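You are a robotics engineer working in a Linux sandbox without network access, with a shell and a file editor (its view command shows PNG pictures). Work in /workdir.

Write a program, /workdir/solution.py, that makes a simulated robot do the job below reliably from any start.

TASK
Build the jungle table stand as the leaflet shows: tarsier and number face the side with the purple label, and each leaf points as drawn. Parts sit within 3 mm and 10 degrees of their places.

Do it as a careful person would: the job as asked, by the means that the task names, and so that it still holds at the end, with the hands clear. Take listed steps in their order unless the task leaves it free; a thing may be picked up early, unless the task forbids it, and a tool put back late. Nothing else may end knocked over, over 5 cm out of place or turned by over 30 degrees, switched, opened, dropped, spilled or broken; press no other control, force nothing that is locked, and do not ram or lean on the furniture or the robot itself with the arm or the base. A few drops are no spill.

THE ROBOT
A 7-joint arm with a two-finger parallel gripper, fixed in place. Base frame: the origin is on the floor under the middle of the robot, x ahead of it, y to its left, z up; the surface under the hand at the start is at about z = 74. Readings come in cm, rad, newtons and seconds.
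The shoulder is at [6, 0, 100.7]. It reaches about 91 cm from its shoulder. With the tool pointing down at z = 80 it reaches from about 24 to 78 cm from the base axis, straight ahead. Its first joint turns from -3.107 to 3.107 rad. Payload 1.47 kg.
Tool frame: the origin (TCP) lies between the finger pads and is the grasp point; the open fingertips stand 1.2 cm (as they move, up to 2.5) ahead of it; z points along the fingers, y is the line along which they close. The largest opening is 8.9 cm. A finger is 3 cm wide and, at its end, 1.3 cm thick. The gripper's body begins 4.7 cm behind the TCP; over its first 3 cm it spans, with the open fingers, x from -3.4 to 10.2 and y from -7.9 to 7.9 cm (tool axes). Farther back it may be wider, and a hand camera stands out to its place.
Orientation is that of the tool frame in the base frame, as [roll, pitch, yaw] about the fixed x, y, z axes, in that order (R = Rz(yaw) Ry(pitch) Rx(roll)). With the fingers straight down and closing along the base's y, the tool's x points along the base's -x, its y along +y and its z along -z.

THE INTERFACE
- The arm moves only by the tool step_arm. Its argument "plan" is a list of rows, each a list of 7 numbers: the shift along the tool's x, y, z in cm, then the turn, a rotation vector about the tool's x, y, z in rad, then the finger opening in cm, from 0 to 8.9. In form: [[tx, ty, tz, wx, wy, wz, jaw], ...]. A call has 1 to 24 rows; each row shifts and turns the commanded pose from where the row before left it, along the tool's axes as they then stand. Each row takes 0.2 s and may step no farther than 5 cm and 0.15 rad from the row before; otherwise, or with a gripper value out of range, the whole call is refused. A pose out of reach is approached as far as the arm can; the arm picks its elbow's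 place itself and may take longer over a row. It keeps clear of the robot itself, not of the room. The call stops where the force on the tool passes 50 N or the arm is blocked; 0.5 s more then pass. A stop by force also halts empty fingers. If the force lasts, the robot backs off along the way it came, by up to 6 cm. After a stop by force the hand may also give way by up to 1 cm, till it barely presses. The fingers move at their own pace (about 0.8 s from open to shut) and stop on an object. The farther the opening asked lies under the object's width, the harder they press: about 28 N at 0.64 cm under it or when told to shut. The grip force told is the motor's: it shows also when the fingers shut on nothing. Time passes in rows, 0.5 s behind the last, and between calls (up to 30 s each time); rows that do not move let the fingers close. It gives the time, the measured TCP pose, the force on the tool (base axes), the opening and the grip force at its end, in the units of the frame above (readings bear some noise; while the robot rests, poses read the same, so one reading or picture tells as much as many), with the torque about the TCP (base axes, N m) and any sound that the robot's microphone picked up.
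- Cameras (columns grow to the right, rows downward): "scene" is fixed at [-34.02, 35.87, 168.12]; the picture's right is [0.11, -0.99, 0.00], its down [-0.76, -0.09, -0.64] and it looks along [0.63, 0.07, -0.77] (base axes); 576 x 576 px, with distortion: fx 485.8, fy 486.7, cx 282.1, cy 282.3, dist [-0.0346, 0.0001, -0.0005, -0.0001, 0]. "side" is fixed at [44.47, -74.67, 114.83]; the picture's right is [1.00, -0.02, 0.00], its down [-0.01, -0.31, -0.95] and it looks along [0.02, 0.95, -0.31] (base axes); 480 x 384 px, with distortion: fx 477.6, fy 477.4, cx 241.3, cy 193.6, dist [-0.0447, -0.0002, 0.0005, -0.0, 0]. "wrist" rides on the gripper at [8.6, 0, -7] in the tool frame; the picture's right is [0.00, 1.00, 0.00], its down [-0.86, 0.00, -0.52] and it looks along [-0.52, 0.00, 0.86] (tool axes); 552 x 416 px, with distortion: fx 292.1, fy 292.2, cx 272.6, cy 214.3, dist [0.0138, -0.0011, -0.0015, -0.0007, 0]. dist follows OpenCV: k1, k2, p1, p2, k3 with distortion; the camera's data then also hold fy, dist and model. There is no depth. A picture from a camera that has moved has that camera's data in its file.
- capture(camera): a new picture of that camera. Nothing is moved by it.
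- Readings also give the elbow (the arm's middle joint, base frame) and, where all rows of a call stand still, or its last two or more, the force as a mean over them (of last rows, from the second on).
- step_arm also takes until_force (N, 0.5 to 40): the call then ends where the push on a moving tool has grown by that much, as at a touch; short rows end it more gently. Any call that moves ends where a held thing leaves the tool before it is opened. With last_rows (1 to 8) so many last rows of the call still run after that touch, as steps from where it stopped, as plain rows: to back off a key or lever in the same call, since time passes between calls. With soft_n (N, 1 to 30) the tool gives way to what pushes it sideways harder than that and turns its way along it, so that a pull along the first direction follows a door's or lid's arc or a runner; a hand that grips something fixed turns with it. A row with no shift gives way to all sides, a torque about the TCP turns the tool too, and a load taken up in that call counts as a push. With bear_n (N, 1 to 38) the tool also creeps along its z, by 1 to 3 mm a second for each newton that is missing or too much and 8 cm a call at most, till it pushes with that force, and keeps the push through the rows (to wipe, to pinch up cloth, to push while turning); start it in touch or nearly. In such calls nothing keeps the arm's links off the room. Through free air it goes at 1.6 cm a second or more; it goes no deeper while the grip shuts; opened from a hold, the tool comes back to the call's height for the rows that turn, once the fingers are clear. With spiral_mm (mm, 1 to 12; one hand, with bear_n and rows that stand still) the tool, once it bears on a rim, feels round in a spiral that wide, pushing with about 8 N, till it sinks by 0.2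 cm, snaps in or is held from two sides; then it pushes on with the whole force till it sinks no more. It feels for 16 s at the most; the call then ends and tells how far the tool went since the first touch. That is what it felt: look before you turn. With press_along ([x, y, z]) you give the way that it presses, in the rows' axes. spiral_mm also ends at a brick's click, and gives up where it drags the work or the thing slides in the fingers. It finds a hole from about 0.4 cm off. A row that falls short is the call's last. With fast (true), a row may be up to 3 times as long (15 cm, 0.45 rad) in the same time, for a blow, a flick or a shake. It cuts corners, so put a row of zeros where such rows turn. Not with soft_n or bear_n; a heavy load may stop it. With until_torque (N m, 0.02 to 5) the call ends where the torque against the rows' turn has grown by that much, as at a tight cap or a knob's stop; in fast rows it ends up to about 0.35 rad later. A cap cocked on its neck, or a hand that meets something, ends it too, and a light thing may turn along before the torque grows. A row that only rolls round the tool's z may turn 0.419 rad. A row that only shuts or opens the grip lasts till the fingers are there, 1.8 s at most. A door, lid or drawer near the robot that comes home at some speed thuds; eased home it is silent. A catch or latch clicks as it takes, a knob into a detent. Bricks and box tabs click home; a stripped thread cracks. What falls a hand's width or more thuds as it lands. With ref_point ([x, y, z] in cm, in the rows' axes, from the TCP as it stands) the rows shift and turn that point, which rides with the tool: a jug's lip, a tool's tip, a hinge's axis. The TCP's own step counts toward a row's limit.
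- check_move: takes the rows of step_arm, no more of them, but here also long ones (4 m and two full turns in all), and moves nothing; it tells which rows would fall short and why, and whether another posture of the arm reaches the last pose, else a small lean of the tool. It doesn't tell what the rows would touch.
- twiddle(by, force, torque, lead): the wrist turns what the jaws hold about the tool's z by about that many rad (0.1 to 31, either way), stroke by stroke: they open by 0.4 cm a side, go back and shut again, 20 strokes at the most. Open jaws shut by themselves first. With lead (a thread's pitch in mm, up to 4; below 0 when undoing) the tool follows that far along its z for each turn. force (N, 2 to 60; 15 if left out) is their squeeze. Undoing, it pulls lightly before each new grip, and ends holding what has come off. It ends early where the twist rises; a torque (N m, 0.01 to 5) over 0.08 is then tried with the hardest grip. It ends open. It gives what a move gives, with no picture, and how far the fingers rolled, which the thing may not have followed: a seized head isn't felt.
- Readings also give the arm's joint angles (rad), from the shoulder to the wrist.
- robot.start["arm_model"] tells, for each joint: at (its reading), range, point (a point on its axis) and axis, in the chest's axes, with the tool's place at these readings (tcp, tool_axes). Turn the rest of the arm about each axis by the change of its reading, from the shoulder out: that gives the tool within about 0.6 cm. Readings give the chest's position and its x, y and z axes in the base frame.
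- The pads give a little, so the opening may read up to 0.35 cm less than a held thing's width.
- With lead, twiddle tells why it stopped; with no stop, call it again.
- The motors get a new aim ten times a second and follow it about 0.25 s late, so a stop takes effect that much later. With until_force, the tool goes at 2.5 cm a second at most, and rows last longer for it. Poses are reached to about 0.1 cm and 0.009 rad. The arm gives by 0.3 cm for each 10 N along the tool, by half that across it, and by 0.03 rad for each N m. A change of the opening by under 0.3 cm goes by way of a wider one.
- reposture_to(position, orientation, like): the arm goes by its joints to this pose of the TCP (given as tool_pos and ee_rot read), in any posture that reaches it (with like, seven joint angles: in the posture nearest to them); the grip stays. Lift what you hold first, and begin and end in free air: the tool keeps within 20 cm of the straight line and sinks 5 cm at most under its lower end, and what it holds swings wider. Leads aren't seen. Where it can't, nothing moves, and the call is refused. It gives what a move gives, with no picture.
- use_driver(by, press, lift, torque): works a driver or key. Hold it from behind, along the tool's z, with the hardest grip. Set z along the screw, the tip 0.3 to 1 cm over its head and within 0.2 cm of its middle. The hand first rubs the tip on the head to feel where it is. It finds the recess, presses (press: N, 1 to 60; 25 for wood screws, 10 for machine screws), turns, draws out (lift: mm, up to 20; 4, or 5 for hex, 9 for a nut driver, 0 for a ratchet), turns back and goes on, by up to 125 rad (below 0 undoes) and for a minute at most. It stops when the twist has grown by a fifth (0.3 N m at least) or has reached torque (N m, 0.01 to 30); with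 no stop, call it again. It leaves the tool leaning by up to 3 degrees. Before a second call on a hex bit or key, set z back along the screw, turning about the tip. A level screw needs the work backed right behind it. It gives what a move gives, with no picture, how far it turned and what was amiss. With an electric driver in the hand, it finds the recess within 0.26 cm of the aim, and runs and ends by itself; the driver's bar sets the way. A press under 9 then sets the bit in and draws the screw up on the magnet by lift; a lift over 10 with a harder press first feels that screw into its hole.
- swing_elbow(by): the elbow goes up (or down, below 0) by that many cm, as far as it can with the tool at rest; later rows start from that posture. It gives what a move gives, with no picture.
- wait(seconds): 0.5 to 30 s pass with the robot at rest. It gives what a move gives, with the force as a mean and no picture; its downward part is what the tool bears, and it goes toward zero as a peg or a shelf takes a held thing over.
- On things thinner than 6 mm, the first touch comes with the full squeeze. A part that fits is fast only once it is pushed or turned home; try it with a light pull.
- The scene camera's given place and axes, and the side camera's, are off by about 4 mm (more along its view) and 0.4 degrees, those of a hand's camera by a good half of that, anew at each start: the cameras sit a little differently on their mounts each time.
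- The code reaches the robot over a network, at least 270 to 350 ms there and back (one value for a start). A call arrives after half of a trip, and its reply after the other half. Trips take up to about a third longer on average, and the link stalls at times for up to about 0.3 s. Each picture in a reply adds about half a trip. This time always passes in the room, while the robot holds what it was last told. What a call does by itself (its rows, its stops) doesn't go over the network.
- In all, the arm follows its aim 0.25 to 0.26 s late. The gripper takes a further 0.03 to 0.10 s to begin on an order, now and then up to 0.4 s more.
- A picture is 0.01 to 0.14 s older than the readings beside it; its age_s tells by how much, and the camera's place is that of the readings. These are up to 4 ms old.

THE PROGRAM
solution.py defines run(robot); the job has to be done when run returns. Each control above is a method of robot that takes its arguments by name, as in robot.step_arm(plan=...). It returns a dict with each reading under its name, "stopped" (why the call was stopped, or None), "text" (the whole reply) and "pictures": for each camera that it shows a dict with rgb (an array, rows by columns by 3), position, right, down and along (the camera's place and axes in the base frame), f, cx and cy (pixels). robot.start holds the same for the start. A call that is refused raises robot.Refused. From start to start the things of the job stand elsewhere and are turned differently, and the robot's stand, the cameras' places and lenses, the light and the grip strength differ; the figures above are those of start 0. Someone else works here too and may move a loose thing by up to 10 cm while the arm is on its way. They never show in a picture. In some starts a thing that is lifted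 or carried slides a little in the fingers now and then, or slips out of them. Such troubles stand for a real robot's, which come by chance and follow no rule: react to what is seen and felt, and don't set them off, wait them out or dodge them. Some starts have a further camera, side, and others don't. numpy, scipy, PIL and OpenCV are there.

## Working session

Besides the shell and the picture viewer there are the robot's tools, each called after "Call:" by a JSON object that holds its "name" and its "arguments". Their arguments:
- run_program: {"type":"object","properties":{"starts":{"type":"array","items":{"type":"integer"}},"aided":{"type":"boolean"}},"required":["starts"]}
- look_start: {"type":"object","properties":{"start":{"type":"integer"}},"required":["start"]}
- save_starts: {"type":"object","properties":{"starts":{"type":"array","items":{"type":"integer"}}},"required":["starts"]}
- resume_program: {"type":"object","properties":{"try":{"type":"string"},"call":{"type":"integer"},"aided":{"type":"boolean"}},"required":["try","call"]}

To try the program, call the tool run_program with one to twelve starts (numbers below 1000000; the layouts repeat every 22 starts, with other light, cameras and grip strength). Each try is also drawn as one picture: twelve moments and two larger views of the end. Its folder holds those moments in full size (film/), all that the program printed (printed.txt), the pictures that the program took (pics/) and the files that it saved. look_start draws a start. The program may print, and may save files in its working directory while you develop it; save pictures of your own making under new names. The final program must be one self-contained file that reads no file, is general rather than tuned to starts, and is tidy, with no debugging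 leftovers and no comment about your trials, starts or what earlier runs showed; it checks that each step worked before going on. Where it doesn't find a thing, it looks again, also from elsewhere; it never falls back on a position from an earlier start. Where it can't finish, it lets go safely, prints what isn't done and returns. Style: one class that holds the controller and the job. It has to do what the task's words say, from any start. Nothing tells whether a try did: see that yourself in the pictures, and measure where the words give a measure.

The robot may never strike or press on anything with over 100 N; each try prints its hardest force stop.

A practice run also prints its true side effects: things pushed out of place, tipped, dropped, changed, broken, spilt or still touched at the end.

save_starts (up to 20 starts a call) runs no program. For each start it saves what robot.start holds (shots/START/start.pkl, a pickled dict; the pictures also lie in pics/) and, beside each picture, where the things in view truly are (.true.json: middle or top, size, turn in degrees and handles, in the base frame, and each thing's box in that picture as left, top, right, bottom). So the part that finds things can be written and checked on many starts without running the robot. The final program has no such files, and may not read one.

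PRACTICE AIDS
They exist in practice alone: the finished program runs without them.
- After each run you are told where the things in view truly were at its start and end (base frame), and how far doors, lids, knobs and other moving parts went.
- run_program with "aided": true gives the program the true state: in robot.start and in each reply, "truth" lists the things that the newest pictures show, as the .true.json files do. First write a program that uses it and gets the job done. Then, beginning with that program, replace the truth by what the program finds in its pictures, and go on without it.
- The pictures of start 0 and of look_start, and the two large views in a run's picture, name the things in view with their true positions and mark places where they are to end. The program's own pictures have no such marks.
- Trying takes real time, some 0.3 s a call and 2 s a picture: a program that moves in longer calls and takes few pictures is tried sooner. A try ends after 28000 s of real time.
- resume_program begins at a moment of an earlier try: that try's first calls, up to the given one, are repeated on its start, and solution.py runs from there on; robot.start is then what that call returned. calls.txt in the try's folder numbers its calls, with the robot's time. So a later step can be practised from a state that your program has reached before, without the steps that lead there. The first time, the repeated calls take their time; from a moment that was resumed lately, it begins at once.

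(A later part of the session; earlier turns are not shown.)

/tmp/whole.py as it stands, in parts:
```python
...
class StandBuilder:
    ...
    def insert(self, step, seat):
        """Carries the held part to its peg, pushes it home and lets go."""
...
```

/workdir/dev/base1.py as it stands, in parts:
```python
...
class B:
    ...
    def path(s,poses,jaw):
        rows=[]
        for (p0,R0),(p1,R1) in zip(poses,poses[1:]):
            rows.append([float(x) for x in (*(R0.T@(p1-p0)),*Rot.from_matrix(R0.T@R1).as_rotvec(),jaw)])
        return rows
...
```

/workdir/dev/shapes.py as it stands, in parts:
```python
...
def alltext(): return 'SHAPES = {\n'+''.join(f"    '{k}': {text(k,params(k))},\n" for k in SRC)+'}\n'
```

```bash
cd /workdir && cat dev/t35.py; echo ------; cat dev/t21.py; echo ------; cat dev/lib.py; echo -----; cat dev/dbg.py; echo ------; cat dev/dbgx.py; echo -----; cat dev/ed.py; echo ----; cat dev/tr.sh; cat dev/t36.py
```

```text
from mock import *
def study(kind,lean):
    rest=grounded(kind,lean,0); none=np.zeros((0,3))
    part=Record(kind=kind,pose=shift(54,0,74)@rest); t=time.process_time(); rows=rough_rows(part); t=time.process_time()-t
    if not rows: return 'no rows'
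    g=grip_set(rows); res=[]
    goals=[]
    for tilt in (0,.2):
        up=turn(*unit(np.cross(rest[:3,2],UP))*(tilt_of(rest)-tilt))@rest
        for r in (45,58):
          for sp in spins(12):
            x=judge(g,shift(6+r,0,74)@grounded(kind,sp@up,0),TABLE,none); x.cost+=2*tilt; goals.append(x)
    for sp in spins(12):
        b=best_grip(g,judge(g,shift(54,0,74)@sp@rest,TABLE,none),goals); res.append((b.cost,b,shift(54,0,74)@sp@rest) if b else (99,None,None))
    c,b,p=min(res,key=lambda r:r[0])
    if b is None: return f'NONE rows {len(rows)}'
    k=[i for i in range(len(rows)) if rows[i][0] is b.pose or np.allclose(rows[i][0],b.pose)][0]
    L=lambda p:f'{180-np.degrees(tilt_of(p@b.pose)):.0f}'
    return f'c{c:.1f} own {g.cost[k]:.1f} w{b.width:.1f} L{L(p)}>{L(b.goal)} t{np.degrees(tilt_of(b.goal)):.0f} tip {carry(b.pose,[0,0,fingertip(b.width)])} yaws {sum(r[0]<c+3 for r in res)} rows {len(rows)} {t:.1f}s'
for kind in sys.argv[1:] or FOLD:
    for lean in leans_of(kind,True):
        if tilt_of(lean)>.7: print(kind,f'tilt {np.degrees(tilt_of(lean)):.0f} down {-lean[2,:3]}',study(kind,lean),flush=True)
------
from mock import *
def state(run,call=None,k=None):
    d=pickle.load(open(f'/workdir/runs/{run}/log.pkl','rb')); st=dict(d['states'][k] if call is None else [x for x in d['states'] if x['call']==call][0]); st.pop('call')
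    st['loose']=[Record(**p) for p in st['loose']]; m=Mock(Fake()); m.out=[]; m.sc=dict(st,table=d['table'],room=d['room']); m.survey(); return m
if __name__=='__main__':
    m=state('024_start21',k=-3); part=[p for p in m.loose if p.kind=='ear'][0]; print(part.pose.round(2))
    cloud=m.cloud(part); rows=rough_rows(part); g=grip_set(rows); src=m.at_source(part,g,cloud); print(len(rows),np.isfinite(src.cost).sum())
    goals=m.at_spots(part,g,cloud,0); print(len(goals),[x.pose[:2,3] for x in goals[::12]])
    tot=np.array([src.cost+x.cost for x in goals]); ok=np.isfinite(tot).any(0); print('both',ok.sum(),'src free',sum(np.isfinite(src.crowding(k)) for k in np.flatnonzero(ok)))
    for k in np.flatnonzero(np.isfinite(src.cost))[::12]:
        T=part.pose@g.pose[k]; print(g.pose[k][:3,3].round(2),g.pose[k][:3,2].round(2),round(g.width[k],1),'goal tips',lowest(goals[0].pose@g.pose[k],g.boxes[k])[[0,2,6]].round(1)-74)
------
import sys,os,pickle,json,glob,time; sys.path.insert(0,'/workdir/dev')
import shapes
def source(parts=('a_geo','b_vis')):
    s='\n\n'.join(open(f'/workdir/src/{p}.py').read() for p in parts)
    return s.replace('#SHAPES\n',shapes.alltext()).replace('#COLOURS\n',open('/workdir/dev/colours.py').read())
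_parts=[os.path.basename(f)[:-3] for f in sorted(glob.glob('/workdir/src/*.py'))]
_src=source(_parts); open('/tmp/whole.py','w').write(_src)
exec(compile(_src,'/tmp/whole.py','exec'))
from sheet import sheet,gain
KIND={'marble plinth':'plinth','bamboo cane':'cane','bamboo leaf':'leaf','leaf crown':'crown','number sign':'sign','tree stump':'stump','tarsier body':'body','tarsier head':'head','tarsier ear':'ear','flower':'flower'}
OFF={'leaf':(3.3,0),'body':(0,0.55),'head':(0,-0.2)}
def truth_pose(t):
    k=KIND[t['name']]; o=OFF.get(k,(0,0))
    return k,shift(*t['centre'])@turn(z=np.radians(t['yaw']))@turn(y=np.radians(t['tilt']) if k=='leaf' else 0)@shift(-o[0],-o[1],-t['size'][2]/2)
def draw(view,items,half=None,scale=3,centre=None):
    im=gain(view.rgb,min(3,200/np.percentile(view.rgb.max(2),95)))
    if centre is None: centre=project(view,carry(items[0][1],items[0][0].middle))[0]
    if half is None: half=int(items[0][0].radius*300/project(view,items[0][1][:3,3])[1])+8; scale=150/half
    M=np.array([[-scale,0,(centre[0]+half)*scale],[0,-scale,(centre[1]+half)*scale]])
    n=int(round(2*half*scale)); im=cv2.warpAffine(im,M,(n,n),flags=cv2.INTER_CUBIC)
    im=gain(im,min(3,220/max(1,np.percentile(im.max(2),92))))
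    for i,(sh,pose) in enumerate(items):
        l=outline(sh,pose,view,items[:i]+items[i+1:])
        for u in project(view,carry(pose,l.local))[0]@M[:,:2].T+M[:,2]: cv2.circle(im,(int(round(u[0]*8)),int(round(u[1]*8))),7,(0,255,255),-1,cv2.LINE_AA,3)
    return im
def grey_white(rgb):
    p=rgb.reshape(-1,3).astype(np.float32); t=tint(p)
    m=(p.sum(1)>200)&(p.max(1)<245)&(abs(t[:,0]-0.02)<0.05)&(t[:,1]>0)&(t[:,1]<0.14)
    w=np.median(p[m]/p[m].mean(1,keepdims=True),0) if m.sum()>500 else np.array([1.08,1,0.88])
    return w
-----
import pickle, time, traceback
RESUME = None
OUT = open('trace.txt', 'w')
np.set_printoptions(precision=2, suppress=True, linewidth=160)
_fit = fit
LAST = []
def fit(shape, pose, views, *a, **k):
    r = _fit(shape, pose, views, *a, **k); LAST.append(r); del LAST[:-30]; return r
def d6(a, b):
    d = inverse(a) @ b
    return f'{d[:3,3]} {np.degrees(rotation_of(d)).round(1)}'
class Dbg(StandBuilder):
    log = []; states = []; n = 0; clock = 0; tag = ''
    def say(s, *a): print(f'[{s.clock:.0f}s p{s.n}]', *a, file=OUT, flush=True)
    def attempt(s, name, action):
        def wrapped():
            try: action()
            except RuntimeError as e: s.say('!!', name, e, *([np.array(s.joints), s.tool[:3, 3], [l for l in s.reply['text'].split('\n') if 'short' in l]] if 'short' in str(e) else [])); raise
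        return super().attempt(name, wrapped)
    def note(s, reply, aim=None):
        s.clock = reply['clock']; s.force = np.array(reply['ft_force']); s.reply = reply
        if reply['stopped'] and not getattr(s, 'quiet', 0): s.say('STOP', reply['stopped'][:70], s.force, reply['tool_pos'])
        if 'sound' in reply['text'].lower() or 'heard' in reply['text'].lower(): s.say('SOUND', [l for l in reply['text'].split('\n') if 'sound' in l.lower() or 'heard' in l.lower()])
        return super().note(reply, aim)
    def look(s):
        v = super().look(); s.n += 1; v.n = s.n
        s.log.append(dict(n=s.n, jpg=cv2.imencode('.png', np.uint8((v.rgb * np.float32(s.white)).round().clip(0, 255)))[1], pose=v.pose, tool=v.tool, gap=s.gap, white=s.white, mount=s.mount,
                          focal=v.focal, centre=v.centre, lens=v.lens, things=[(t.kind, t.pose) for t in s.things()], seated=s.seated,
                          held=(s.held.kind, s.held.pose) if s.held else None, truth=getattr(s.robot, 'truth', None), tag=s.tag))
        s.tag = ''
        return v
    def survey(s):
        if RESUME:
            d = pickle.load(open(f'/workdir/runs/{RESUME[0]}/log.pkl', 'rb'))
            st = dict([x for x in d['states'] if x['call'] == RESUME[1]][0]); s.robot.calls = st.pop('call')
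            st['loose'] = [Record(**p) for p in st['loose']]
            vars(s).update(st, table=d['table'], room=d['room']); return
        super().survey()
        s.say('mount', d6(np.eye(4), s.mount), 'plinth', s.plinth[:3, 3], round(np.degrees(heading(s.plinth)), 1))
        s.say('parts', ' '.join(f'{p.kind}{p.score:.2f}@{p.pose[0,3]:.0f},{p.pose[1,3]:.0f}' for p in s.loose))
    def do_step(s, step):
        s.say('=====', step.name, 'call', getattr(s.robot, 'calls', 0))
        s.states.append(dict(call=getattr(s.robot, 'calls', 0), seated=s.seated, plinth=s.plinth, mount=s.mount, white=s.white, jaw=s.jaw, lost_at=s.lost_at,
                             loose=[{k: v for k, v in vars(p).items() if k != 'views'} for p in s.loose]))
        return super().do_step(step)
    def measure(s, part):
        r = super().measure(part); s.say('measured', r.kind, f'{r.score:.2f}', r.pose[:3, 3], f'yaw {np.degrees(heading(r.pose)):.0f} tilt {np.degrees(tilt_of(r.pose)):.0f}', 'loose', len(s.loose), 'clutter', len(s.clutter)); return r
    def pick(s, part, grip):
        g = part.pose @ grip.pose
        s.say('grip', f'w{grip.width:.2f} cost {grip.cost:.2f}', grip.pose[:3, 3], f'pitch {np.degrees(np.pi - tilt_of(grip.pose)):.0f}', 'q', np.array(s.joints))
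        super().pick(part, grip)
    def set_jaw(s, w):
        super().set_jaw(w)
        if w == 0: s.say('gap', s.gap, s.reply['finger_force'])
    def set_down(s, pose):
        s.say('set down', pose[:3, 3], f'tilt {np.degrees(tilt_of(pose)):.0f}'); return super().set_down(pose)
    def measure_held(s, view):
        old = s.held.pose; del LAST[:]
        try: return super().measure_held(view)
        finally: s.say('held', ' | '.join(f'{d6(old, r.pose)} m{r.match:.2f}' for r in (LAST[0], max(LAST[1:], key=lambda r: r.match))), 'gap', s.gap)
    def find_seat(s, step, views, others=()):
        old = s.plinth; del LAST[:]
        try: r = super().find_seat(step, views, others)
        finally: s.say('stand', d6(old, LAST[0].pose), ' '.join(f'm{x.match:.2f}' for x in LAST))
        if step.on: s.say('  seat', d6(s.plinth @ drawn_place(step.name), r))
        return r
    def move_aside(s, part, limit=np.inf, depth=0):
        s.say('aside', part.kind, f'{limit:.1f}', depth); return super().move_aside(part, limit, depth)
    def review(s, views):
        old = list(s.loose); super().review(views)
        for tag, a, b in (('gone', old, s.loose), ('new', s.loose, old)):
            for p in a:
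                if all(p is not q for q in b): s.say(tag, p.kind, f'{p.score:.2f}', p.pose[:3, 3], f'tilt {np.degrees(tilt_of(p.pose)):.0f}')
    def press(s, seat):
        s.quiet = 1
        try: r = super().press(seat)
        finally: s.quiet = 0
        s.say(f'press left {r:.2f}', (s.tool @ s.held.pose - seat)[:2, 3], s.force); return r
    def find_front(s, ear):
        n = len(ear.views); old = ear.pose; super().find_front(ear); s.say('front', f'{red_share(ear.pose, ear.views, solids_of(s.things(ear))):.2f}', len(ear.views), 'turned' * bool(angle_between(old, ear.pose) > 1))
    def place_plinth(s, goal):
        s.say('plinth to', goal[:3, 3], np.degrees(heading(goal)).round()); super().place_plinth(goal)
    def find_stand(s):
        old = s.plinth; super().find_stand(); s.say('stand found', d6(old, s.plinth), f'm{LAST[-1].match:.2f}')
    def inspect(s):
        super().inspect(); s.say('inspected', s.inspected, f'm{LAST[-1].match:.2f}')
    def check(s, step, views):
        r = super().check(step, views); s.say('check', d6(s.plinth @ drawn_place(step.name), r.pose), f'm{r.match:.2f}', r.there, r.home); return r
class Timed:
    def __init__(s, r): s.r = r; s.start = r.start; s.t = {}; s.calls = 0; s.Refused = r.Refused
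    def __getattr__(s, n):
        f = getattr(s.r, n)
        def g(**k):
            t = time.time(); s.calls += 1; r = f(**k); s.truth = r.get('truth'); s.t[n] = s.t.get(n, 0) + time.time() - t; return r
        return g
def run(robot):
    t0 = time.time(); robot = Timed(robot)
    s = Dbg(robot)
    try: s.work()
    except Exception: print(traceback.format_exc()[-900:])
    print('END', len(s.seated), s.clock, s.n, 'cpu', round(time.process_time()), 'wall', round(time.time() - t0))
    s.say('END', len(s.seated), 'cpu', round(time.process_time()), 'wall', round(time.time() - t0), {k: round(v) for k, v in robot.t.items()})
    pickle.dump(dict(log=s.log, table=s.table, room=s.room, states=s.states), open('log.pkl', 'wb'))
------
import pickle, time, traceback
RESUME = None
OUT = open('trace.txt', 'w')
np.set_printoptions(precision=2, suppress=True, linewidth=160)
_fit = fit
LAST = []
def fit(shape, pose, views, *a, **k):
    r = _fit(shape, pose, views, *a, **k); LAST.append(r); del LAST[:-30]; return r
def d6(a, b):
    d = inverse(a) @ b
    return f'{d[:3,3]} {np.degrees(rotation_of(d)).round(1)}'
class Dbg(StandBuilder):
    log = []; states = []; n = 0; clock = 0; tag = ''
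    def say(s, *a): print(f'[{s.clock:.0f}s p{s.n}]', *a, file=OUT, flush=True)
    def attempt(s, name, action):
        def wrapped():
            try: action()
            except RuntimeError as e: s.say('!!', name, e, *([np.array(s.joints), s.tool[:3, 3], [l for l in s.reply['text'].split('\n') if 'short' in l]] if 'short' in str(e) else [])); raise
        return super().attempt(name, wrapped)
    def note(s, reply, aim=None):
        s.clock = reply['clock']; s.force = np.array(reply['ft_force']); s.reply = reply
        if reply['stopped'] and not getattr(s, 'quiet', 0): s.say('STOP', reply['stopped'][:70], s.force, reply['tool_pos'])
        if 'sound' in reply['text'].lower() or 'heard' in reply['text'].lower(): s.say('SOUND', [l for l in reply['text'].split('\n') if 'sound' in l.lower() or 'heard' in l.lower()])
        return super().note(reply, aim)
    def look(s):
        v = super().look(); s.n += 1; v.n = s.n
        s.log.append(dict(n=s.n, jpg=cv2.imencode('.png', np.uint8((v.rgb * np.float32(s.white)).round().clip(0, 255)))[1], pose=v.pose, tool=v.tool, gap=s.gap, white=s.white, mount=s.mount,
                          focal=v.focal, centre=v.centre, lens=v.lens, things=[(t.kind, t.pose) for t in s.things()], seated=s.seated,
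                          held=(s.held.kind, s.held.pose) if s.held else None, truth=getattr(s.robot, 'truth', None), tag=s.tag))
        s.tag = ''
        return v
    def survey(s):
        if RESUME:
            d = pickle.load(open(f'/workdir/runs/{RESUME[0]}/log.pkl', 'rb'))
            st = dict([x for x in d['states'] if x['call'] == RESUME[1]][0]); s.robot.calls = st.pop('call')
            st['loose'] = [Record(**p) for p in st['loose']]
            vars(s).update(st, table=d['table'], room=d['room']); return
        super().survey()
        s.say('mount', d6(np.eye(4), s.mount), 'plinth', s.plinth[:3, 3], round(np.degrees(heading(s.plinth)), 1))
        s.say('parts', ' '.join(f'{p.kind}{p.score:.2f}@{p.pose[0,3]:.0f},{p.pose[1,3]:.0f}' for p in s.loose))
    def do_step(s, step):
        s.say('=====', step.name, 'call', getattr(s.robot, 'calls', 0))
        s.states.append(dict(call=getattr(s.robot, 'calls', 0), seated=s.seated, plinth=s.plinth, mount=s.mount, white=s.white, jaw=s.jaw, lost_at=s.lost_at,
                             loose=[{k: v for k, v in vars(p).items() if k != 'views'} for p in s.loose]))
        return super().do_step(step)
    def measure(s, part):
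        r = super().measure(part); s.say('measured', r.kind, f'{r.score:.2f}', r.pose[:3, 3], f'yaw {np.degrees(heading(r.pose)):.0f} tilt {np.degrees(tilt_of(r.pose)):.0f}', 'loose', len(s.loose), 'clutter', len(s.clutter)); return r
    def pick(s, part, grip):
        g = part.pose @ grip.pose
        s.say('grip', f'w{grip.width:.2f} cost {grip.cost:.2f}', grip.pose[:3, 3], f'pitch {np.degrees(np.pi - tilt_of(grip.pose)):.0f}', 'q', np.array(s.joints))
        super().pick(part, grip)
    def set_jaw(s, w):
        super().set_jaw(w)
        if w == 0: s.say('gap', s.gap, s.reply['finger_force'])
    def set_down(s, pose):
        s.say('set down', pose[:3, 3], f'tilt {np.degrees(tilt_of(pose)):.0f}'); return super().set_down(pose)
    def measure_held(s, view):
        old = s.held.pose; del LAST[:]
        try: return super().measure_held(view)
        finally: s.say('held', ' | '.join(f'{d6(old, r.pose)} m{r.match:.2f}' for r in (LAST[0], max(LAST[1:], key=lambda r: r.match))), 'gap', s.gap)
    def find_seat(s, step, views, others=()):
        old = s.plinth; del LAST[:]
        try: r = super().find_seat(step, views, others)
        finally: s.say('stand', d6(old, LAST[0].pose), ' '.join(f'm{x.match:.2f}' for x in LAST))
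        if step.on: s.say('  seat', d6(s.plinth @ drawn_place(step.name), r))
        return r
    def move_aside(s, part, limit=np.inf, depth=0):
        s.say('aside', part.kind, f'{limit:.1f}', depth); return super().move_aside(part, limit, depth)
    def review(s, views):
        old = list(s.loose); super().review(views)
        for tag, a, b in (('gone', old, s.loose), ('new', s.loose, old)):
            for p in a:
                if all(p is not q for q in b): s.say(tag, p.kind, f'{p.score:.2f}', p.pose[:3, 3], f'tilt {np.degrees(tilt_of(p.pose)):.0f}')
    def press(s, seat):
        s.quiet = 1
        try: r = super().press(seat)
        finally: s.quiet = 0
        s.say(f'press left {r:.2f}', (s.tool @ s.held.pose - seat)[:2, 3], s.force); return r
    def find_front(s, ear):
        n = len(ear.views); old = ear.pose; super().find_front(ear); s.say('front', f'{red_share(ear.pose, ear.views, solids_of(s.things(ear))):.2f}', len(ear.views), 'turned' * bool(angle_between(old, ear.pose) > 1))
    def place_plinth(s, goal):
        s.say('plinth to', goal[:3, 3], np.degrees(heading(goal)).round()); super().place_plinth(goal)
    def find_stand(s):
        old = s.plinth; super().find_stand(); s.say('stand found', d6(old, s.plinth), f'm{LAST[-1].match:.2f}')
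    def inspect(s):
        super().inspect(); s.say('inspected', s.inspected, f'm{LAST[-1].match:.2f}')
    def check(s, step, views):
        r = super().check(step, views); s.say('check', d6(s.plinth @ drawn_place(step.name), r.pose), f'm{r.match:.2f}', r.there, r.home); return r
class Timed:
    def __init__(s, r): s.r = r; s.start = r.start; s.t = {}; s.calls = 0; s.Refused = r.Refused
    def __getattr__(s, n):
        f = getattr(s.r, n)
        def g(**k):
            t = time.time(); s.calls += 1; r = f(**k); s.truth = r.get('truth'); s.t[n] = s.t.get(n, 0) + time.time() - t; return r
        return g
def run(robot):
    t0 = time.time(); robot = Timed(robot)
    s = Dbg(robot)
    try: s.work()
    except Exception: print(traceback.format_exc()[-900:])
    print('END', len(s.seated), s.clock, s.n, 'cpu', round(time.process_time()), 'wall', round(time.time() - t0))
    s.say('END', len(s.seated), 'cpu', round(time.process_time()), 'wall', round(time.time() - t0), {k: round(v) for k, v in robot.t.items()})
    pickle.dump(dict(log=s.log, table=s.table, room=s.room, states=s.states), open('log.pkl', 'wb'))
_ins = Dbg.insert
def insert(s, step, seat):
    s.tag = 'lifted'; s.look()
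    if step.kind == 'ear':
        s.travel(within_reach(s.holding_at(seat, 7))); s.tag = 'high'; s.look()
    s.tag = 'hover'
    return _ins(s, step, seat)
Dbg.insert = insert
_fs = Dbg.find_seat
def find_seat(s, step, views, others=()):
    r = _fs(s, step, views, others); s.log[-1].update(seat=r, step=step.name, held2=s.held.pose); return r
Dbg.find_seat = find_seat
_pr = Dbg.press
def press(s, seat):
    r = _pr(s, seat); s.log[-1].update(left=r, aimed=seat, ended=s.tool); return r
Dbg.press = press
-----
s=p=None
def load(q):
    global s,p; p='/workdir/'+q; s=open(p).read()
def save(): open(p,'w').write(s)
def rep(a,b):
    global s
    assert s.count(a)>=1,a
    s=s.replace(a,b); save()
def between(a,b,new):
    global s
    i=s.index(a); j=s.index(b,i) if b else len(s); s=s[:i]+new+s[j:]; save()
----
#!/bin/bash
# brief trace: only the unusual lines
for r in "$@"; do for f in /workdir/runs/$r/trace.txt; do echo "## $f"; python3 - $f <<'P'
import sys,re
for l in open(sys.argv[1]):
    l=l.rstrip()
    m=re.search(r'press left (\S+)',l)
    if m and float(m[1])<.22: continue
    m=re.search(r'measured \w+ (\S+).*tilt (\d+)',l)
    if m and float(m[1])>.64 and int(m[2])<36: continue
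    m=re.search(r'held \[(.*?)\] \[(.*?)\] m(\S+) \| .* m(\S+)',l)
    if m and float(m[3])>.38 and float(m[4])-float(m[3])<.07 and max(abs(float(x)) for x in m[1].split())<.2: continue
    m=re.search(r'check \[(.*?)\] \[(.*?)\] m(\S+) True True',l)
    if m and float(m[3])>.42 and max(abs(float(x)) for x in m[1].split())<.2: continue
    m=re.search(r'stand \[(.*?)\] \[.*?\] m(\S+)',l)
    if m and float(m[2])>.36 and max(abs(float(x)) for x in m[1].split())<.15: continue
    if re.search(r'=====|\] gap |  seat |\] grip |\] mount |\] front .* 2 $|changed by as much|\] parts ',l): continue
    print(l[:150])
P
done; done
from t22 import *
d=pickle.load(open('/workdir/runs/029_start148/log.pkl','rb'))
l=[l for l in d['log'] if l['tag']=='hover' and l['held'][0]=='ear'][0]
print(type(l['truth']), [t for t in l['truth'] if 'ear' in t['name'] or 'head' in t['name']])
```

```bash
cd /workdir && python3 - <<'E'
import sys; sys.path.insert(0,'dev')
import shapes
print(shapes.alltext()); print(open('dev/colours.py').read())
E
cat dev/mock.py | head -80
```

```text
SHAPES = {
    'plinth': [
        ('marble', np.vstack([lathe((2.04, 0), (2.04, 2.2)) + [x * (11 - 2.04), y * (5.5 - 2.04), 0] for x in (-1, 1) for y in (-1, 1)])),
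        ('brass', peg(0.95, 2.2, 3.6, 0.14, 0, 1.2)),
        *mirrored(('brass', peg(0.95, 2.2, 3.6, 0.14, 8.01, 2.0)),
                  ('brass', lathe((0.37, 2.2), (0.37, 3.4 - 0.12), (0.37 - 0.12, 3.4), sides=16) + [4.31, -3.3, 0]))],
    'cane': [
        ('cane', lathe((1.34, 0), (1.34, 0.22), (1.17, 0.81))),
        ('cane', lathe((1.17, 0.81), (1.16, 4.71))),
        ('cane', lathe((1.16, 4.71), (1.36, 4.88), (1.36, 5.19), (1.29, 5.22))),
        ('wood', peg(0.99, 5.22, 7.8, 0.14))],
    'stump': [
        ('bark', lathe((2.3, 0), (2.2, 0.58))),
        ('bark', lathe((2.2, 0.58), (2.06, 2.38))),
        ('wood', peg(0.98, 2.38, 3.8, 0.11))],
    'flower': [
        ('red', lathe((0.89, 0), (0.89, 1.04))),
        ('red', lathe((0.89, 1.04), (1.23, 2.49))),
        *around(6, ('red', np.vstack([lathe((0.3, 1.04), sides=10) + [0.89 - 0.3, 0, 0], lathe((0.44, 2.43), (0.44, 2.5), sides=10) + [1.08, 0, 0]]))),
        ('gold', lathe((0.52, 2.49), (0.52, 2.5), sides=16))],
    'body': [
        ('fur', lathe((1.65, 0), (2.03, 0.76), (2.03, 1.98), (1.71, 3.3), (1.46, 4.18), oval=1.01)),
        ('wood', peg(0.99, 4.18, 5.6, 0.16)),
        ('cream', rod((0, -1.5, 1.89), (0, -2.04, 1.89), 1.36, 0.99) * [0.87, 1, 1]),
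        *mirrored(('fur', rod((1.58, -0.37, 3.31), (1.85, -1.43, 2.49), 0.3)),
                  ('fur', rod((1.85, -1.43, 2.49), (0.73, -2.24, 2.7), 0.3)),
                  ('red', lathe((0.52, 0), (0.52, 0.3), (0.3, 0.6), oval=1.28, sides=12) + [1.35, -1.47, 0])),
        ('fur', rod((0, 1.7, 0.69), (0, 2.99, 0.89), 0.25)),
        ('fur', rod((0, 2.99, 0.89), (0, 3.39, 2.15), 0.25)),
        ('fur', rod((0, 3.39, 2.15), (0, 2.91, 3.4), 0.25))],
    'head': [
        ('fur', lathe((1.68, 0), (2.4, 0.61), (2.76, 1.4), (2.84, 2.12), (2.74, 3.05), (2.37, 4.0), oval=0.8)),
        *mirrored(('wood', peg(0.57, 4.0, 4.9, 0.08, 1.45, 0.0)),
                  ('dark', rod((1.15, -1.69, 2.38), (1.3, -2.16, 2.38), 1.13)),
                  ('iris', rod((1.3, -2.16, 2.38), (1.3 + 0.06, -2.16 - 0.2, 2.38), 1.05, 0.65)))],
    'ear': [
        ('fur', slab([(0.65, 0), (1.03, 1.0), (0.88, 1.9), (0, 2.95)], -0.62, 0.62)),
        ('red', slab([(0.4, 0.39), (0.7, 1.11), (0.55, 1.84), (0, 2.5)], -0.62 - 0.04, 0))],
    'leaf': [
        ('leaf', lathe((1.35, 0), (1.35, 1.18))),
        ('leaf', blade((1.0, 0.48), (7.86, 2.66), 3.69, 0.23, 0.9, 0.98)),
        ('vein', rod((1.56, 0, 0.84), (7.36, 0, 2.71), 0.07)),
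        ('hole', box(-0.52, 0.52, -0.52, 0.52, 1.18 - 0.02, 1.18 + 0.005))],
    'crown': [
        ('leaf', lathe((1.33, 0), (1.33, 2.85))),
        *around(4, ('sprout', blade((0.47, 3.07), (2.35, 6.12), 1.9, 0.26, 0.81, 0.9)))],
    'sign': [
        ('gold', lathe((1.34, 0), (1.34, 3.06))),
        ('gold', carry(shift(z=5.29) @ turn(x=np.pi / 2), lathe((2.38, -0.4), (2.38, 0.4), sides=40)))],
}

# Per colour: its tint under white light, then the spread in strength and in hue.
COLOURS = {
    'marble': (0.015, 0.02, 0.04, 0.025),
    'brass': (0.12, 0.30, 0.08, 0.03),
    'cane': (-0.07, 0.25, 0.07, 0.03),
    'wood': (0.12, 0.23, 0.07, 0.02),
    'bark': (0.15, 0.16, 0.07, 0.02),
    'red': (0.42, 0.26, 0.12, 0.035),
    'gold': (0.13, 0.39, 0.09, 0.025),
    'fur': (0.17, 0.25, 0.07, 0.018),
    'cream': (0.07, 0.15, 0.05, 0.02),
    'dark': (0.23, 0.20, 0.10, 0.025),
    'iris': (0.18, 0.37, 0.09, 0.025),
    'leaf': (-0.27, 0.10, 0.10, 0.035),
    'vein': (-0.09, 0.13, 0.06, 0.04),
    'hole': (-0.15, 0.03, 0.16, 0.08),
    'sprout': (-0.26, 0.27, 0.09, 0.045),
}

"""planning-only mock: truth instead of vision, kinematic arm"""
from lib import *
import traceback, data
np.set_printoptions(precision=1, suppress=True, linewidth=160)
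def scene(s):
    f=f'/workdir/v/scene{s}.pkl'
    if os.path.exists(f): return pickle.load(open(f,'rb'))
    T={}
    for j in glob.glob(f'/workdir/shots/{s}/pics/*.true.json'):
        for t in json.load(open(j))['things']:
            if t['name'] in KIND: T[tuple(t['centre'])]=t
    things=[]
    for t in T.values():
        k,p=truth_pose(t)
        if k=='ear' and t['tilt']>30: p=shift(*t['centre'])@turn(z=np.radians(t['yaw']))@turn(x=np.radians(t['tilt']))@shift(0,0,-1.45)
        if k=='leaf': p=shift(*t['centre'])@turn(z=np.radians(t['yaw']))@turn(y=np.radians(min(t['tilt'],21)))@shift(-3.3,0,-1.3)
        things.append(Record(kind=k,pose=grounded(k,p,max(t['foot_top_z'][0],74)),score=.9))
    plinth=[t for t in things if t.kind=='plinth'][0]; things=without(things,plinth)
    if s in data.RUNS:
        V,_,_=data.load(s); table=map_table(V); room=table.room
        lf=find_leaflet(V)
        if lf: room=np.vstack([room,lf.skin]); table.top&=~lf.shade
        things+=[Record(kind='flower',pose=p.pose,score=.9) for p in find_parts(V,table,['flower'],[plinth]+things,False) if p.score>.5][:2]
    else:
        pts=np.array([t.pose[:2,3] for t in things+[plinth]])-CELLS[0,0,:2]
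        top=cv2.fillConvexPoly(np.zeros(CELLS.shape[:2],np.uint8),cv2.convexHull(np.int32(pts[:,::-1])),1)
        top=cv2.dilate(top,np.ones((17,17),np.uint8))>0
        bare=top&(cKDTree(cloud_of(things+[plinth])[:,:2]).query(CELLS[...,:2])[0]>2)
        table=Record(top=top,bare=bare,wall=np.zeros((0,3))); room=np.zeros((0,3))
    rng=np.random.default_rng(s)
    for k in FOLD:
        while sum(t.kind==k for t in things)<sum(x.kind==k for x in STEPS.values()):
            c=CELLS[table.bare]; c=c[rng.integers(len(c))]
            if 28<np.linalg.norm((c-SHOULDER)[:2])<80 and np.linalg.norm((cloud_of(things+[plinth])-c)[:,:2],axis=1).min()>3.5+2*(k!='flower'):
                things.append(Record(kind=k,pose=shift(*c)@turn(z=rng.uniform(0,6)),score=.9))
    r=dict(plinth=levelled(plinth.pose),loose=things,table=table,room=room); pickle.dump(r,open(f,'wb')); return r
class Fake:
    class Refused(Exception): pass
    def __init__(s): s.pose=from_polar(0,38,101,0,-.3,0); s.gap=8.9; s.rows=0; s.start=s.reply(); s.width=0
    def reply(s): return {'tool_pos':s.pose[:3,3],'ee_rot':Rotation.from_matrix(s.pose[:3,:3]).as_euler('xyz'),'finger_gap':s.gap,'joint angles':[0]*7,'ft_force':[0]*3,'wrist_torque':[0]*3,'stopped':None,'text':''}
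    def step_arm(s,plan,**k):
        for r in plan:
            s.pose=s.pose@shift(*r[:3])@turn(*r[3:6]); s.gap=r[6] or s.width; s.rows+=1
            if arm_for(s.pose).span>STRETCH+.8: print('   OUT OF REACH',s.pose[:3,3],arm_for(s.pose).span)
        s.rows+=4
        return s.reply()
class Mock(StandBuilder):
    pics=0; out=None
    def survey(s): vars(s).update(s.sc)
    def look(s): s.pics+=1; return Record(tool=s.tool)
    def is_gone(s,p,v): return False
    def review(s,v): pass
    def measure(s,part): part.views=s.look_at(middle_of(part),2); return part
    def track_stand(s,*a): pass
    def find_stand(s): s.stand_lost=False; s.look_at(s.plinth[:3,3],3,near=32); print('  plinth now',s.plinth[:3,3],np.degrees(heading(s.plinth)).round())
    def inspect(s): s.look_at(carry(s.plinth, 11 * UP), 3, near=28, spread=1.0, facing=s.plinth[:3, 1] / 2); s.inspected=True
    def find_seat(s,step,*a): return s.plinth@drawn_place(step.name)
    def measure_held(s,v): pass
    def press(s,seat): s.move(s.holding_at(seat)); return 0
    def check(s,step,views): return Record(there=True,home=True,pose=s.plinth@drawn_place(step.name))
    def hover(s,pose,grip): s.robot.width=grip.width; super().hover(pose,grip)
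    def pick(s,part,grip):
        L=lambda p:f'{180-np.degrees(tilt_of(p@grip.pose)):.0f}'
        s.out.append(f'{part.kind}(w{grip.width:.1f} c{grip.cost:.1f} L{L(part.pose)}>{L(grip.goal)})'); super().pick(part,grip)
    def set_down(s,pose):
        s.out[-1]='*'+s.out[-1]+(f't{np.degrees(tilt_of(pose)):.0f}' if tilt_of(pose)>.1 else '')
        tool=s.holding_at(pose); p=super().set_down(pose); p.pose=pose
        if tilt_of(pose)<.7 and p.kind=='leaf': p.pose=grounded('leaf',shift(*pose[:3,3])@turn(z=heading(pose)),74)
        return p
import lib; lib.fit=lambda shape,pose,*a,**k: Record(pose=pose,match=1)
if __name__=='__main__':
  for n in eval(sys.argv[1]):
    t=time.process_time(); m=Mock(Fake()); m.sc=scene(n); m.out=[]; t=time.process_time()
    try: m.work()
    except Exception: print(traceback.format_exc()[-300:])
    odd=[o for o in m.out if o[0]=='*' or float(o.split(' c')[1].split()[0])>float(os.environ.get('C',2))]
    print(f'S{n}: {len(m.seated)}/17 pics {m.pics} rows {m.robot.rows} cpu {time.process_time()-t:.0f} |',' '.join(odd),flush=True)
```

```bash
cd /workdir && tail -n 90 runs/029_start135/trace.txt | cut -c1-170; ls runs/029_start135 | head -20
```

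```text
[283s p42] ===== body call 130
[294s p44] measured body 0.81 [66.86 -9.5  74.05] yaw 37 tilt 0 loose 14 clutter 227
[294s p44] grip w1.00 cost 0.09 [0.   0.   6.79] pitch 0 q [-0.17  0.58  0.06  1.55 -0.04  1.01 -1.52]
[306s p45] gap 1.01 27.5
[307s p45] !! body the body has left the fingers
[308s p45] STOP stopped in row 1: the held thing left the tool; the commanded pose is  [-0.2 -0.1 -0.4] [66.79, -9.48, 84.83]
[308s p45] ===== body call 142
[322s p47] new body 0.77 [ 53.46 -12.49  76.78] tilt 108
[335s p49] measured body 0.79 [ 53.47 -12.46  76.8 ] yaw 40 tilt 109 loose 14 clutter 1093
[335s p49] aside body inf 0
[335s p49] grip w4.78 cost 11.66 [-2.55 -0.98  0.45] pitch 102 q [-0.09  0.28 -0.12  2.05  0.04  0.82 -0.03]
[359s p50] gap 4.15 26.1
[360s p50] STOP stopped in row 4: the held thing left the tool; the commanded pose is  [0.5 0.2 0.2] [54.79, -11.9, 82.0]
[360s p50] !! body the body has left the fingers
[362s p50] ===== body call 159
[377s p52] new body 0.77 [ 52.68 -11.91  76.32] tilt 99
[393s p54] measured body 0.84 [ 52.72 -11.93  76.36] yaw 2 tilt 99 loose 14 clutter 832
[393s p54] aside body inf 0
[393s p54] grip w4.36 cost 9.31 [-2.4  -1.6   1.74] pitch 99 q [-0.35  0.25  0.18  2.09 -0.07  0.8  -1.49]
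[423s p55] gap 4.27 28.0
[424s p55] set down [56.47  6.19 76.03] tilt 90
[428s p56] held [-0.   -0.02  0.03] [-0.3 -0.1 -0.4] m0.33 | [-0.01 -0.12 -0.01] [-1.  -0.4  5.9] m0.36 gap 4.27
[434s p56] STOP stopped in row 7: the force on the tool changed by as much as was aske [-0.1  0.5  0.6] [56.81, 7.9, 79.0]
[437s p56] ===== body call 181
[447s p58] measured body 0.85 [57.32  6.58 76.38] yaw 89 tilt 100 loose 14 clutter 456
[447s p58] aside body inf 0
[447s p58] grip w4.39 cost 10.47 [-2.79 -0.25  1.72] pitch 100 q [-0.04  0.3   0.25  2.02 -0.1   0.84 -0.96]
[475s p59] gap 4.27 27.7
[476s p59] set down [55.29  6.23 76.02] tilt 90
[479s p60] held [-0.01 -0.1   0.  ] [-0.7 -0.9 -0.3] m0.41 | [-0.05 -0.13  0.01] [-1.2 -0.2  6.3] m0.39 gap 4.27
[485s p60] STOP stopped in row 8: the force on the tool changed by as much as was aske [-0.9 -1.   0.7] [55.99, 7.82, 78.88]
[488s p60] ===== body call 198
[498s p62] measured body 0.89 [55.31  6.56 76.33] yaw 59 tilt 99 loose 14 clutter 455
[498s p62] aside body inf 0
[498s p62] grip w4.52 cost 9.74 [-3.22 -0.18  2.97] pitch 42 q [-0.08  0.28  0.3   2.05 -0.11  0.83 -1.47]
[528s p63] gap 0.0 22.6
[530s p63] !! body the fingers did not close on the body as they should
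[532s p63] ===== body call 211
[556s p67] measured body 0.86 [60.48  4.42 76.4 ] yaw 174 tilt 100 loose 14 clutter 158
[556s p67] measured body 0.86 [60.48  4.42 76.4 ] yaw 174 tilt 100 loose 14 clutter 158
[556s p67] aside body inf 0
[556s p67] grip w4.39 cost 10.35 [-2.4  -1.62  1.76] pitch 99 q [ 0.07  0.34  0.    1.94 -0.    0.85  0.  ]
[583s p68] gap 4.27 27.3
[584s p68] set down [ 38.29 -47.09  76.02] tilt 90
[594s p69] held [ 0.01 -0.09  0.06] [-1.5 -1.   0.6] m0.26 | [0.02 0.01 0.05] [-2.  -0.2 11.4] m0.30 gap 4.27
[600s p69] STOP stopped in row 7: the force on the tool changed by as much as was aske [ 0.7 -0.7  0.3] [39.09, -49.06, 78.81]
[603s p69] ===== body call 233
[613s p71] measured body 0.80 [ 38.82 -47.11  76.23] yaw -36 tilt 97 loose 14 clutter 124
[613s p71] aside body inf 0
[613s p71] grip w4.35 cost 10.16 [-2.73  0.85  1.83] pitch 97 q [-0.83  0.56 -0.13  1.6   0.08  0.98 -0.56]
[640s p72] gap 4.25 27.7
[641s p72] set down [ 38.83 -49.86  76.02] tilt 90
[645s p73] held [-0.    0.    0.04] [ 0.3 -0.1 -1.2] m0.41 | [-0.05 -0.02  0.03] [ 0.2  0.  -1.8] m0.42 gap 4.25
[651s p73] STOP stopped in row 8: the force on the tool changed by as much as was aske [ 0.3 -0.3  0.3] [39.86, -48.03, 78.76]
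[654s p73] ===== body call 251
[666s p75] measured body 0.79 [ 39.1  -49.64  76.31] yaw 24 tilt 98 loose 14 clutter 118
[666s p75] aside body inf 0
[666s p75] grip w4.07 cost 7.82 [-3.14 -0.65  3.48] pitch 48 q [-0.98  0.56  0.06  1.6  -0.04  0.97 -0.49]
[692s p76] gap 0.0 21.7
[693s p76] !! body the fingers did not close on the body as they should
[695s p76] ===== body call 265
[706s p78] measured body 0.86 [ 36.24 -50.3   76.37] yaw -1 tilt 100 loose 14 clutter 98
[706s p78] aside body inf 0
[706s p78] grip w4.39 cost 10.70 [-2.76  0.61  1.74] pitch 99 q [-0.97  0.56  0.06  1.6  -0.04  0.97 -0.49]
[733s p79] gap 4.26 27.3
[735s p79] set down [ 39.01 -50.05  76.02] tilt 90
[738s p80] held [0.   0.   0.05] [ 1.2 -0.4 -1.1] m0.41 | [-0.01 -0.02  0.05] [ 0.5 -0.1 -1.5] m0.40 gap 4.26
[744s p80] STOP stopped in row 7: the force on the tool changed by as much as was aske [-0.4  0.1  0.6] [39.9, -48.27, 78.93]
[747s p80] ===== body call 282
[758s p82] measured body 0.81 [ 39.41 -49.68  76.25] yaw 29 tilt 98 loose 14 clutter 133
[758s p82] aside body inf 0
[758s p82] grip w4.07 cost 8.00 [-3.14 -0.65  3.49] pitch 48 q [-0.9   0.56 -0.03  1.6   0.02  0.98 -0.53]
[784s p83] gap 0.01 22.7
[785s p83] !! body the fingers did not close on the body as they should
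[787s p83] ===== body call 295
[817s p87] measured body 0.70 [ 40.14 -52.98  76.43] yaw 75 tilt 101 loose 14 clutter 99
[817s p87] measured body 0.70 [ 40.14 -52.98  76.43] yaw 75 tilt 101 loose 14 clutter 99
[817s p87] aside body inf 0
[817s p87] grip w4.64 cost 4.32 [-1.47 -1.15  3.07] pitch 41 q [-0.98  0.6  -0.01  1.54  0.01  1.   -0.52]
[841s p88] gap 4.4 27.8
[843s p88] set down [ 39.75 -49.94  74.33] tilt 11
[849s p89] held [ 0.03 -0.06  0.01] [-0.3 -0.  -0.6] m0.18 | [-0.74 -0.44 -0.1 ] [-7.2 12.7  0. ] m0.21 gap 4.36
[855s p89] STOP stopped in row 9: the force on the tool changed by as much as was aske [ 0.3 -1.1  0.4] [39.12, -50.95, 77.53]
[858s p89] ===== body call 316
[867s p91] measured body 0.80 [ 40.09 -50.17  74.07] yaw 12 tilt 0 loose 14 clutter 35
[867s p91] grip w1.00 cost 0.13 [0.   0.   6.79] pitch 0 q [-1.12  0.57  0.21  1.58 -0.14  1.   -0.43]
[883s p92] gap 1.03 27.8
[885s p92] !! body the body has left the fingers
[886s p92] STOP stopped in row 1: the held thing left the tool; the commanded pose is  [-0.1  0.5  0.1] [40.07, -50.13, 84.82]
[888s p92] END 3 cpu 215 wall 1084 {'reposture_to': 3, 'step_arm': 554, 'capture': 163, 'swing_elbow': 39}
calls.txt
film
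film.png
log.pkl
pics
printed.txt
solution.py
trace.txt
```

```bash
cd /workdir/dev && OMP_NUM_THREADS=1 timeout 550 python3 t35.py 2>&1 | cut -c1-170
```

```text
cane tilt 90 down [ 0.3 -0.9 -0. ] c3.6 own 1.9 w2.7 L50>40 t0 tip [-0.1  0.3  3.6] yaws 12 rows 1316 0.8s
cane tilt 90 down [-0.9  0.3 -0. ] c3.9 own 1.9 w2.7 L30>60 t0 tip [-0.3  0.1  4.2] yaws 12 rows 1134 0.7s
cane tilt 180 down [-0. -0.  1.] c1.6 own 1.6 w2.7 L0>0 t180 tip [-0.3  0.2  6.1] yaws 12 rows 29434 2.2s
stump tilt 96 down [-0.8 -0.5  0.1] c4.1 own 2.0 w4.3 L70>14 t11 tip [0.3 0.2 0.6] yaws 12 rows 6442 1.4s
stump tilt 96 down [0.1 1.  0.1] c4.2 own 2.0 w4.3 L70>14 t11 tip [-0.  -0.4  0.6] yaws 12 rows 6762 1.2s
stump tilt 140 down [-0.  -0.6  0.8] NONE rows 6904
stump tilt 136 down [0.5 0.5 0.7] NONE rows 6058
stump tilt 180 down [-0. -0.  1.] c1.8 own 1.8 w4.6 L0>0 t180 tip [-0.   0.2  2.1] yaws 12 rows 22334 2.0s
crown tilt 84 down [-0.7  0.7 -0.1] c3.1 own 1.9 w3.7 L40>44 t0 tip [ 0.3 -0.3  5. ] yaws 12 rows 1464 1.0s
crown tilt 79 down [-1.   0.1 -0.2] c3.4 own 2.2 w4.9 L50>29 t0 tip [-0.1  0.   4.6] yaws 12 rows 1842 1.1s
crown tilt 180 down [-0. -0.  1.] c1.5 own 1.5 w2.7 L0>0 t180 tip [-0.  -0.3  4.1] yaws 12 rows 22118 2.3s
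crown tilt 148 down [-0.5 -0.   0.9] NONE rows 4034
flower tilt 180 down [-0. -0.  1.] c1.5 own 1.5 w1.8 L0>0 t180 tip [-0.6  0.   1.5] yaws 12 rows 10822 0.9s
flower tilt 79 down [-0.8  0.5 -0.2] c3.9 own 2.0 w3.0 L50>29 t0 tip [ 0.2 -0.1  1.4] yaws 12 rows 3308 0.6s
sign tilt 101 down [-0.1 -1.   0.2] c4.8 own 2.2 w4.8 L60>32 t11 tip [0.4 0.3 3.9] yaws 12 rows 1294 0.9s
sign tilt 92 down [ 0.4 -0.9  0. ] c4.7 own 2.1 w2.7 L20>60 t11 tip [ 0.1 -0.2  1.3] yaws 12 rows 530 0.8s
sign tilt 78 down [ 1.  -0.  -0.2] c2.5 own 1.5 w0.8 L40>38 t0 tip [-0.7 -0.   4.1] yaws 12 rows 2472 1.1s
sign tilt 175 down [ 0.1 -0.   1. ] NONE rows 19966
ear tilt 90 down [-0. -1. -0.] c5.5 own 2.6 w2.1 L20>59 t11 tip [-0.   0.   1.5] yaws 12 rows 5274 0.5s
ear tilt 90 down [-0.  1. -0.] c5.4 own 2.7 w2.1 L60>19 t11 tip [ 0.  -1.   0.5] yaws 12 rows 5868 0.5s
ear tilt 99 down [ 1.  -0.   0.2] c4.4 own 1.8 w1.3 L20>68 t11 tip [ 0.  -0.   2.4] yaws 12 rows 3018 0.5s
ear tilt 99 down [-1.  -0.   0.2] c4.4 own 1.8 w1.3 L20>68 t11 tip [-0.  -0.   2.4] yaws 12 rows 3278 0.4s
ear tilt 130 down [ 0.8 -0.   0.6] NONE rows 5214
ear tilt 130 down [-0.8 -0.   0.6] NONE rows 5224
head tilt 63 down [-0.  -0.9 -0.5] c2.6 own 1.9 w5.6 L20>43 t0 tip [-0.  -0.9  2.1] yaws 12 rows 8738 2.2s
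head tilt 85 down [ 0.1  1.  -0.1] c3.3 own 1.8 w5.6 L50>23 t11 tip [0.  0.1 1.3] yaws 12 rows 11246 2.3s
head tilt 47 down [ 0.1  0.7 -0.7] c2.2 own 1.8 w5.6 L30>17 t0 tip [0.  0.2 1.6] yaws 12 rows 15902 2.7s
head tilt 69 down [-0.4  0.8 -0.4] c2.7 own 1.8 w5.6 L30>28 t11 tip [-0.3  0.3  1.7] yaws 12 rows 10322 2.3s
head tilt 104 down [-0.  -1.   0.3] c3.8 own 1.8 w5.6 L60>33 t11 tip [-0.  -0.5  1.7] yaws 12 rows 9554 2.1s
head tilt 43 down [-0.5  0.4 -0.7] c2.1 own 1.8 w5.4 L20>23 t0 tip [-0.5  0.1  1.7] yaws 12 rows 16988 2.6s
head tilt 43 down [ 0.5  0.4 -0.7] c2.1 own 1.8 w5.4 L20>23 t0 tip [0.5 0.1 1.7] yaws 12 rows 16968 2.6s
head tilt 41 down [-0.6 -0.1 -0.8] c2.0 own 1.7 w4.9 L20>21 t0 tip [ 0.1 -0.1  1.5] yaws 12 rows 17788 2.7s
head tilt 41 down [ 0.6 -0.1 -0.8] c2.0 own 1.7 w4.9 L20>21 t0 tip [-0.1 -0.1  1.5] yaws 12 rows 18188 2.8s
head tilt 66 down [-0.8 -0.4 -0.4] c2.5 own 1.8 w5.2 L30>36 t0 tip [-0.4 -0.5  1.9] yaws 12 rows 12234 2.5s
head tilt 66 down [ 0.8 -0.4 -0.4] c2.5 own 1.8 w5.2 L30>36 t0 tip [ 0.4 -0.5  1.9] yaws 12 rows 12336 2.5s
head tilt 152 down [-0.  -0.5  0.9] NONE rows 13034
head tilt 84 down [-0.9  0.4 -0.1] c3.1 own 1.9 w5.1 L50>34 t0 tip [-0.6  0.   1.9] yaws 12 rows 12106 2.5s
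head tilt 84 down [ 0.9  0.4 -0.1] c3.0 own 1.8 w5.1 L50>34 t0 tip [0.6 0.  1.9] yaws 12 rows 12218 2.4s
head tilt 96 down [-1.  -0.3  0.1] c3.4 own 1.7 w4.9 L50>35 t11 tip [-0.6 -0.3  1.9] yaws 12 rows 13694 2.5s
head tilt 96 down [ 1.  -0.3  0.1] c3.4 own 1.7 w4.9 L50>35 t11 tip [ 0.6 -0.3  1.9] yaws 12 rows 13876 2.5s
head tilt 152 down [0.  0.5 0.9] NONE rows 16318
head tilt 130 down [ 0.5 -0.5  0.6] NONE rows 15592
head tilt 130 down [-0.5 -0.5  0.6] NONE rows 15778
body tilt 104 down [-0.9  0.3  0.2] c4.7 own 2.3 w4.4 L60>35 t11 tip [-0.1 -0.3  2.4] yaws 12 rows 1816 1.4s
body tilt 104 down [0.9 0.3 0.2] c4.7 own 2.3 w4.4 L60>35 t11 tip [ 0.1 -0.3  2.3] yaws 12 rows 1804 1.3s
body tilt 82 down [-0.  -1.  -0.1] c3.3 own 2.0 w4.0 L20>51 t11 tip [-0.  -0.8  2.3] yaws 12 rows 5956 1.6s
body tilt 122 down [-0.8 -0.2  0.5] NONE rows 1562
body tilt 122 down [ 0.8 -0.2  0.5] NONE rows 1754
body tilt 126 down [-0.  -0.8  0.6] NONE rows 2716
body tilt 92 down [-0.6 -0.8  0. ] c3.7 own 2.1 w4.6 L60>32 t0 tip [-0.  -0.5  1.8] yaws 12 rows 5658 1.6s
body tilt 92 down [ 0.6 -0.8  0. ] c3.7 own 2.1 w4.6 L60>32 t0 tip [ 0.  -0.5  1.8] yaws 12 rows 5594 1.7s
body tilt 143 down [0.  0.6 0.8] NONE rows 9800
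body tilt 180 down [-0. -0.  1.] c1.7 own 1.7 w4.6 L0>0 t180 tip [-0.2 -0.1  4.1] yaws 12 rows 5802 1.8s
leaf tilt 170 down [-0.2 -0.   1. ] NONE rows 880
leaf tilt 90 down [-0.1  1.   0. ] NONE rows 540
leaf tilt 90 down [-0.1 -1.  -0. ] NONE rows 514
leaf tilt 90 down [-1.  -0.1  0. ] c3.2 own 1.8 w3.7 L50>29 t11 tip [ 3.6 -0.1  0.9] yaws 12 rows 1324 0.9s
```

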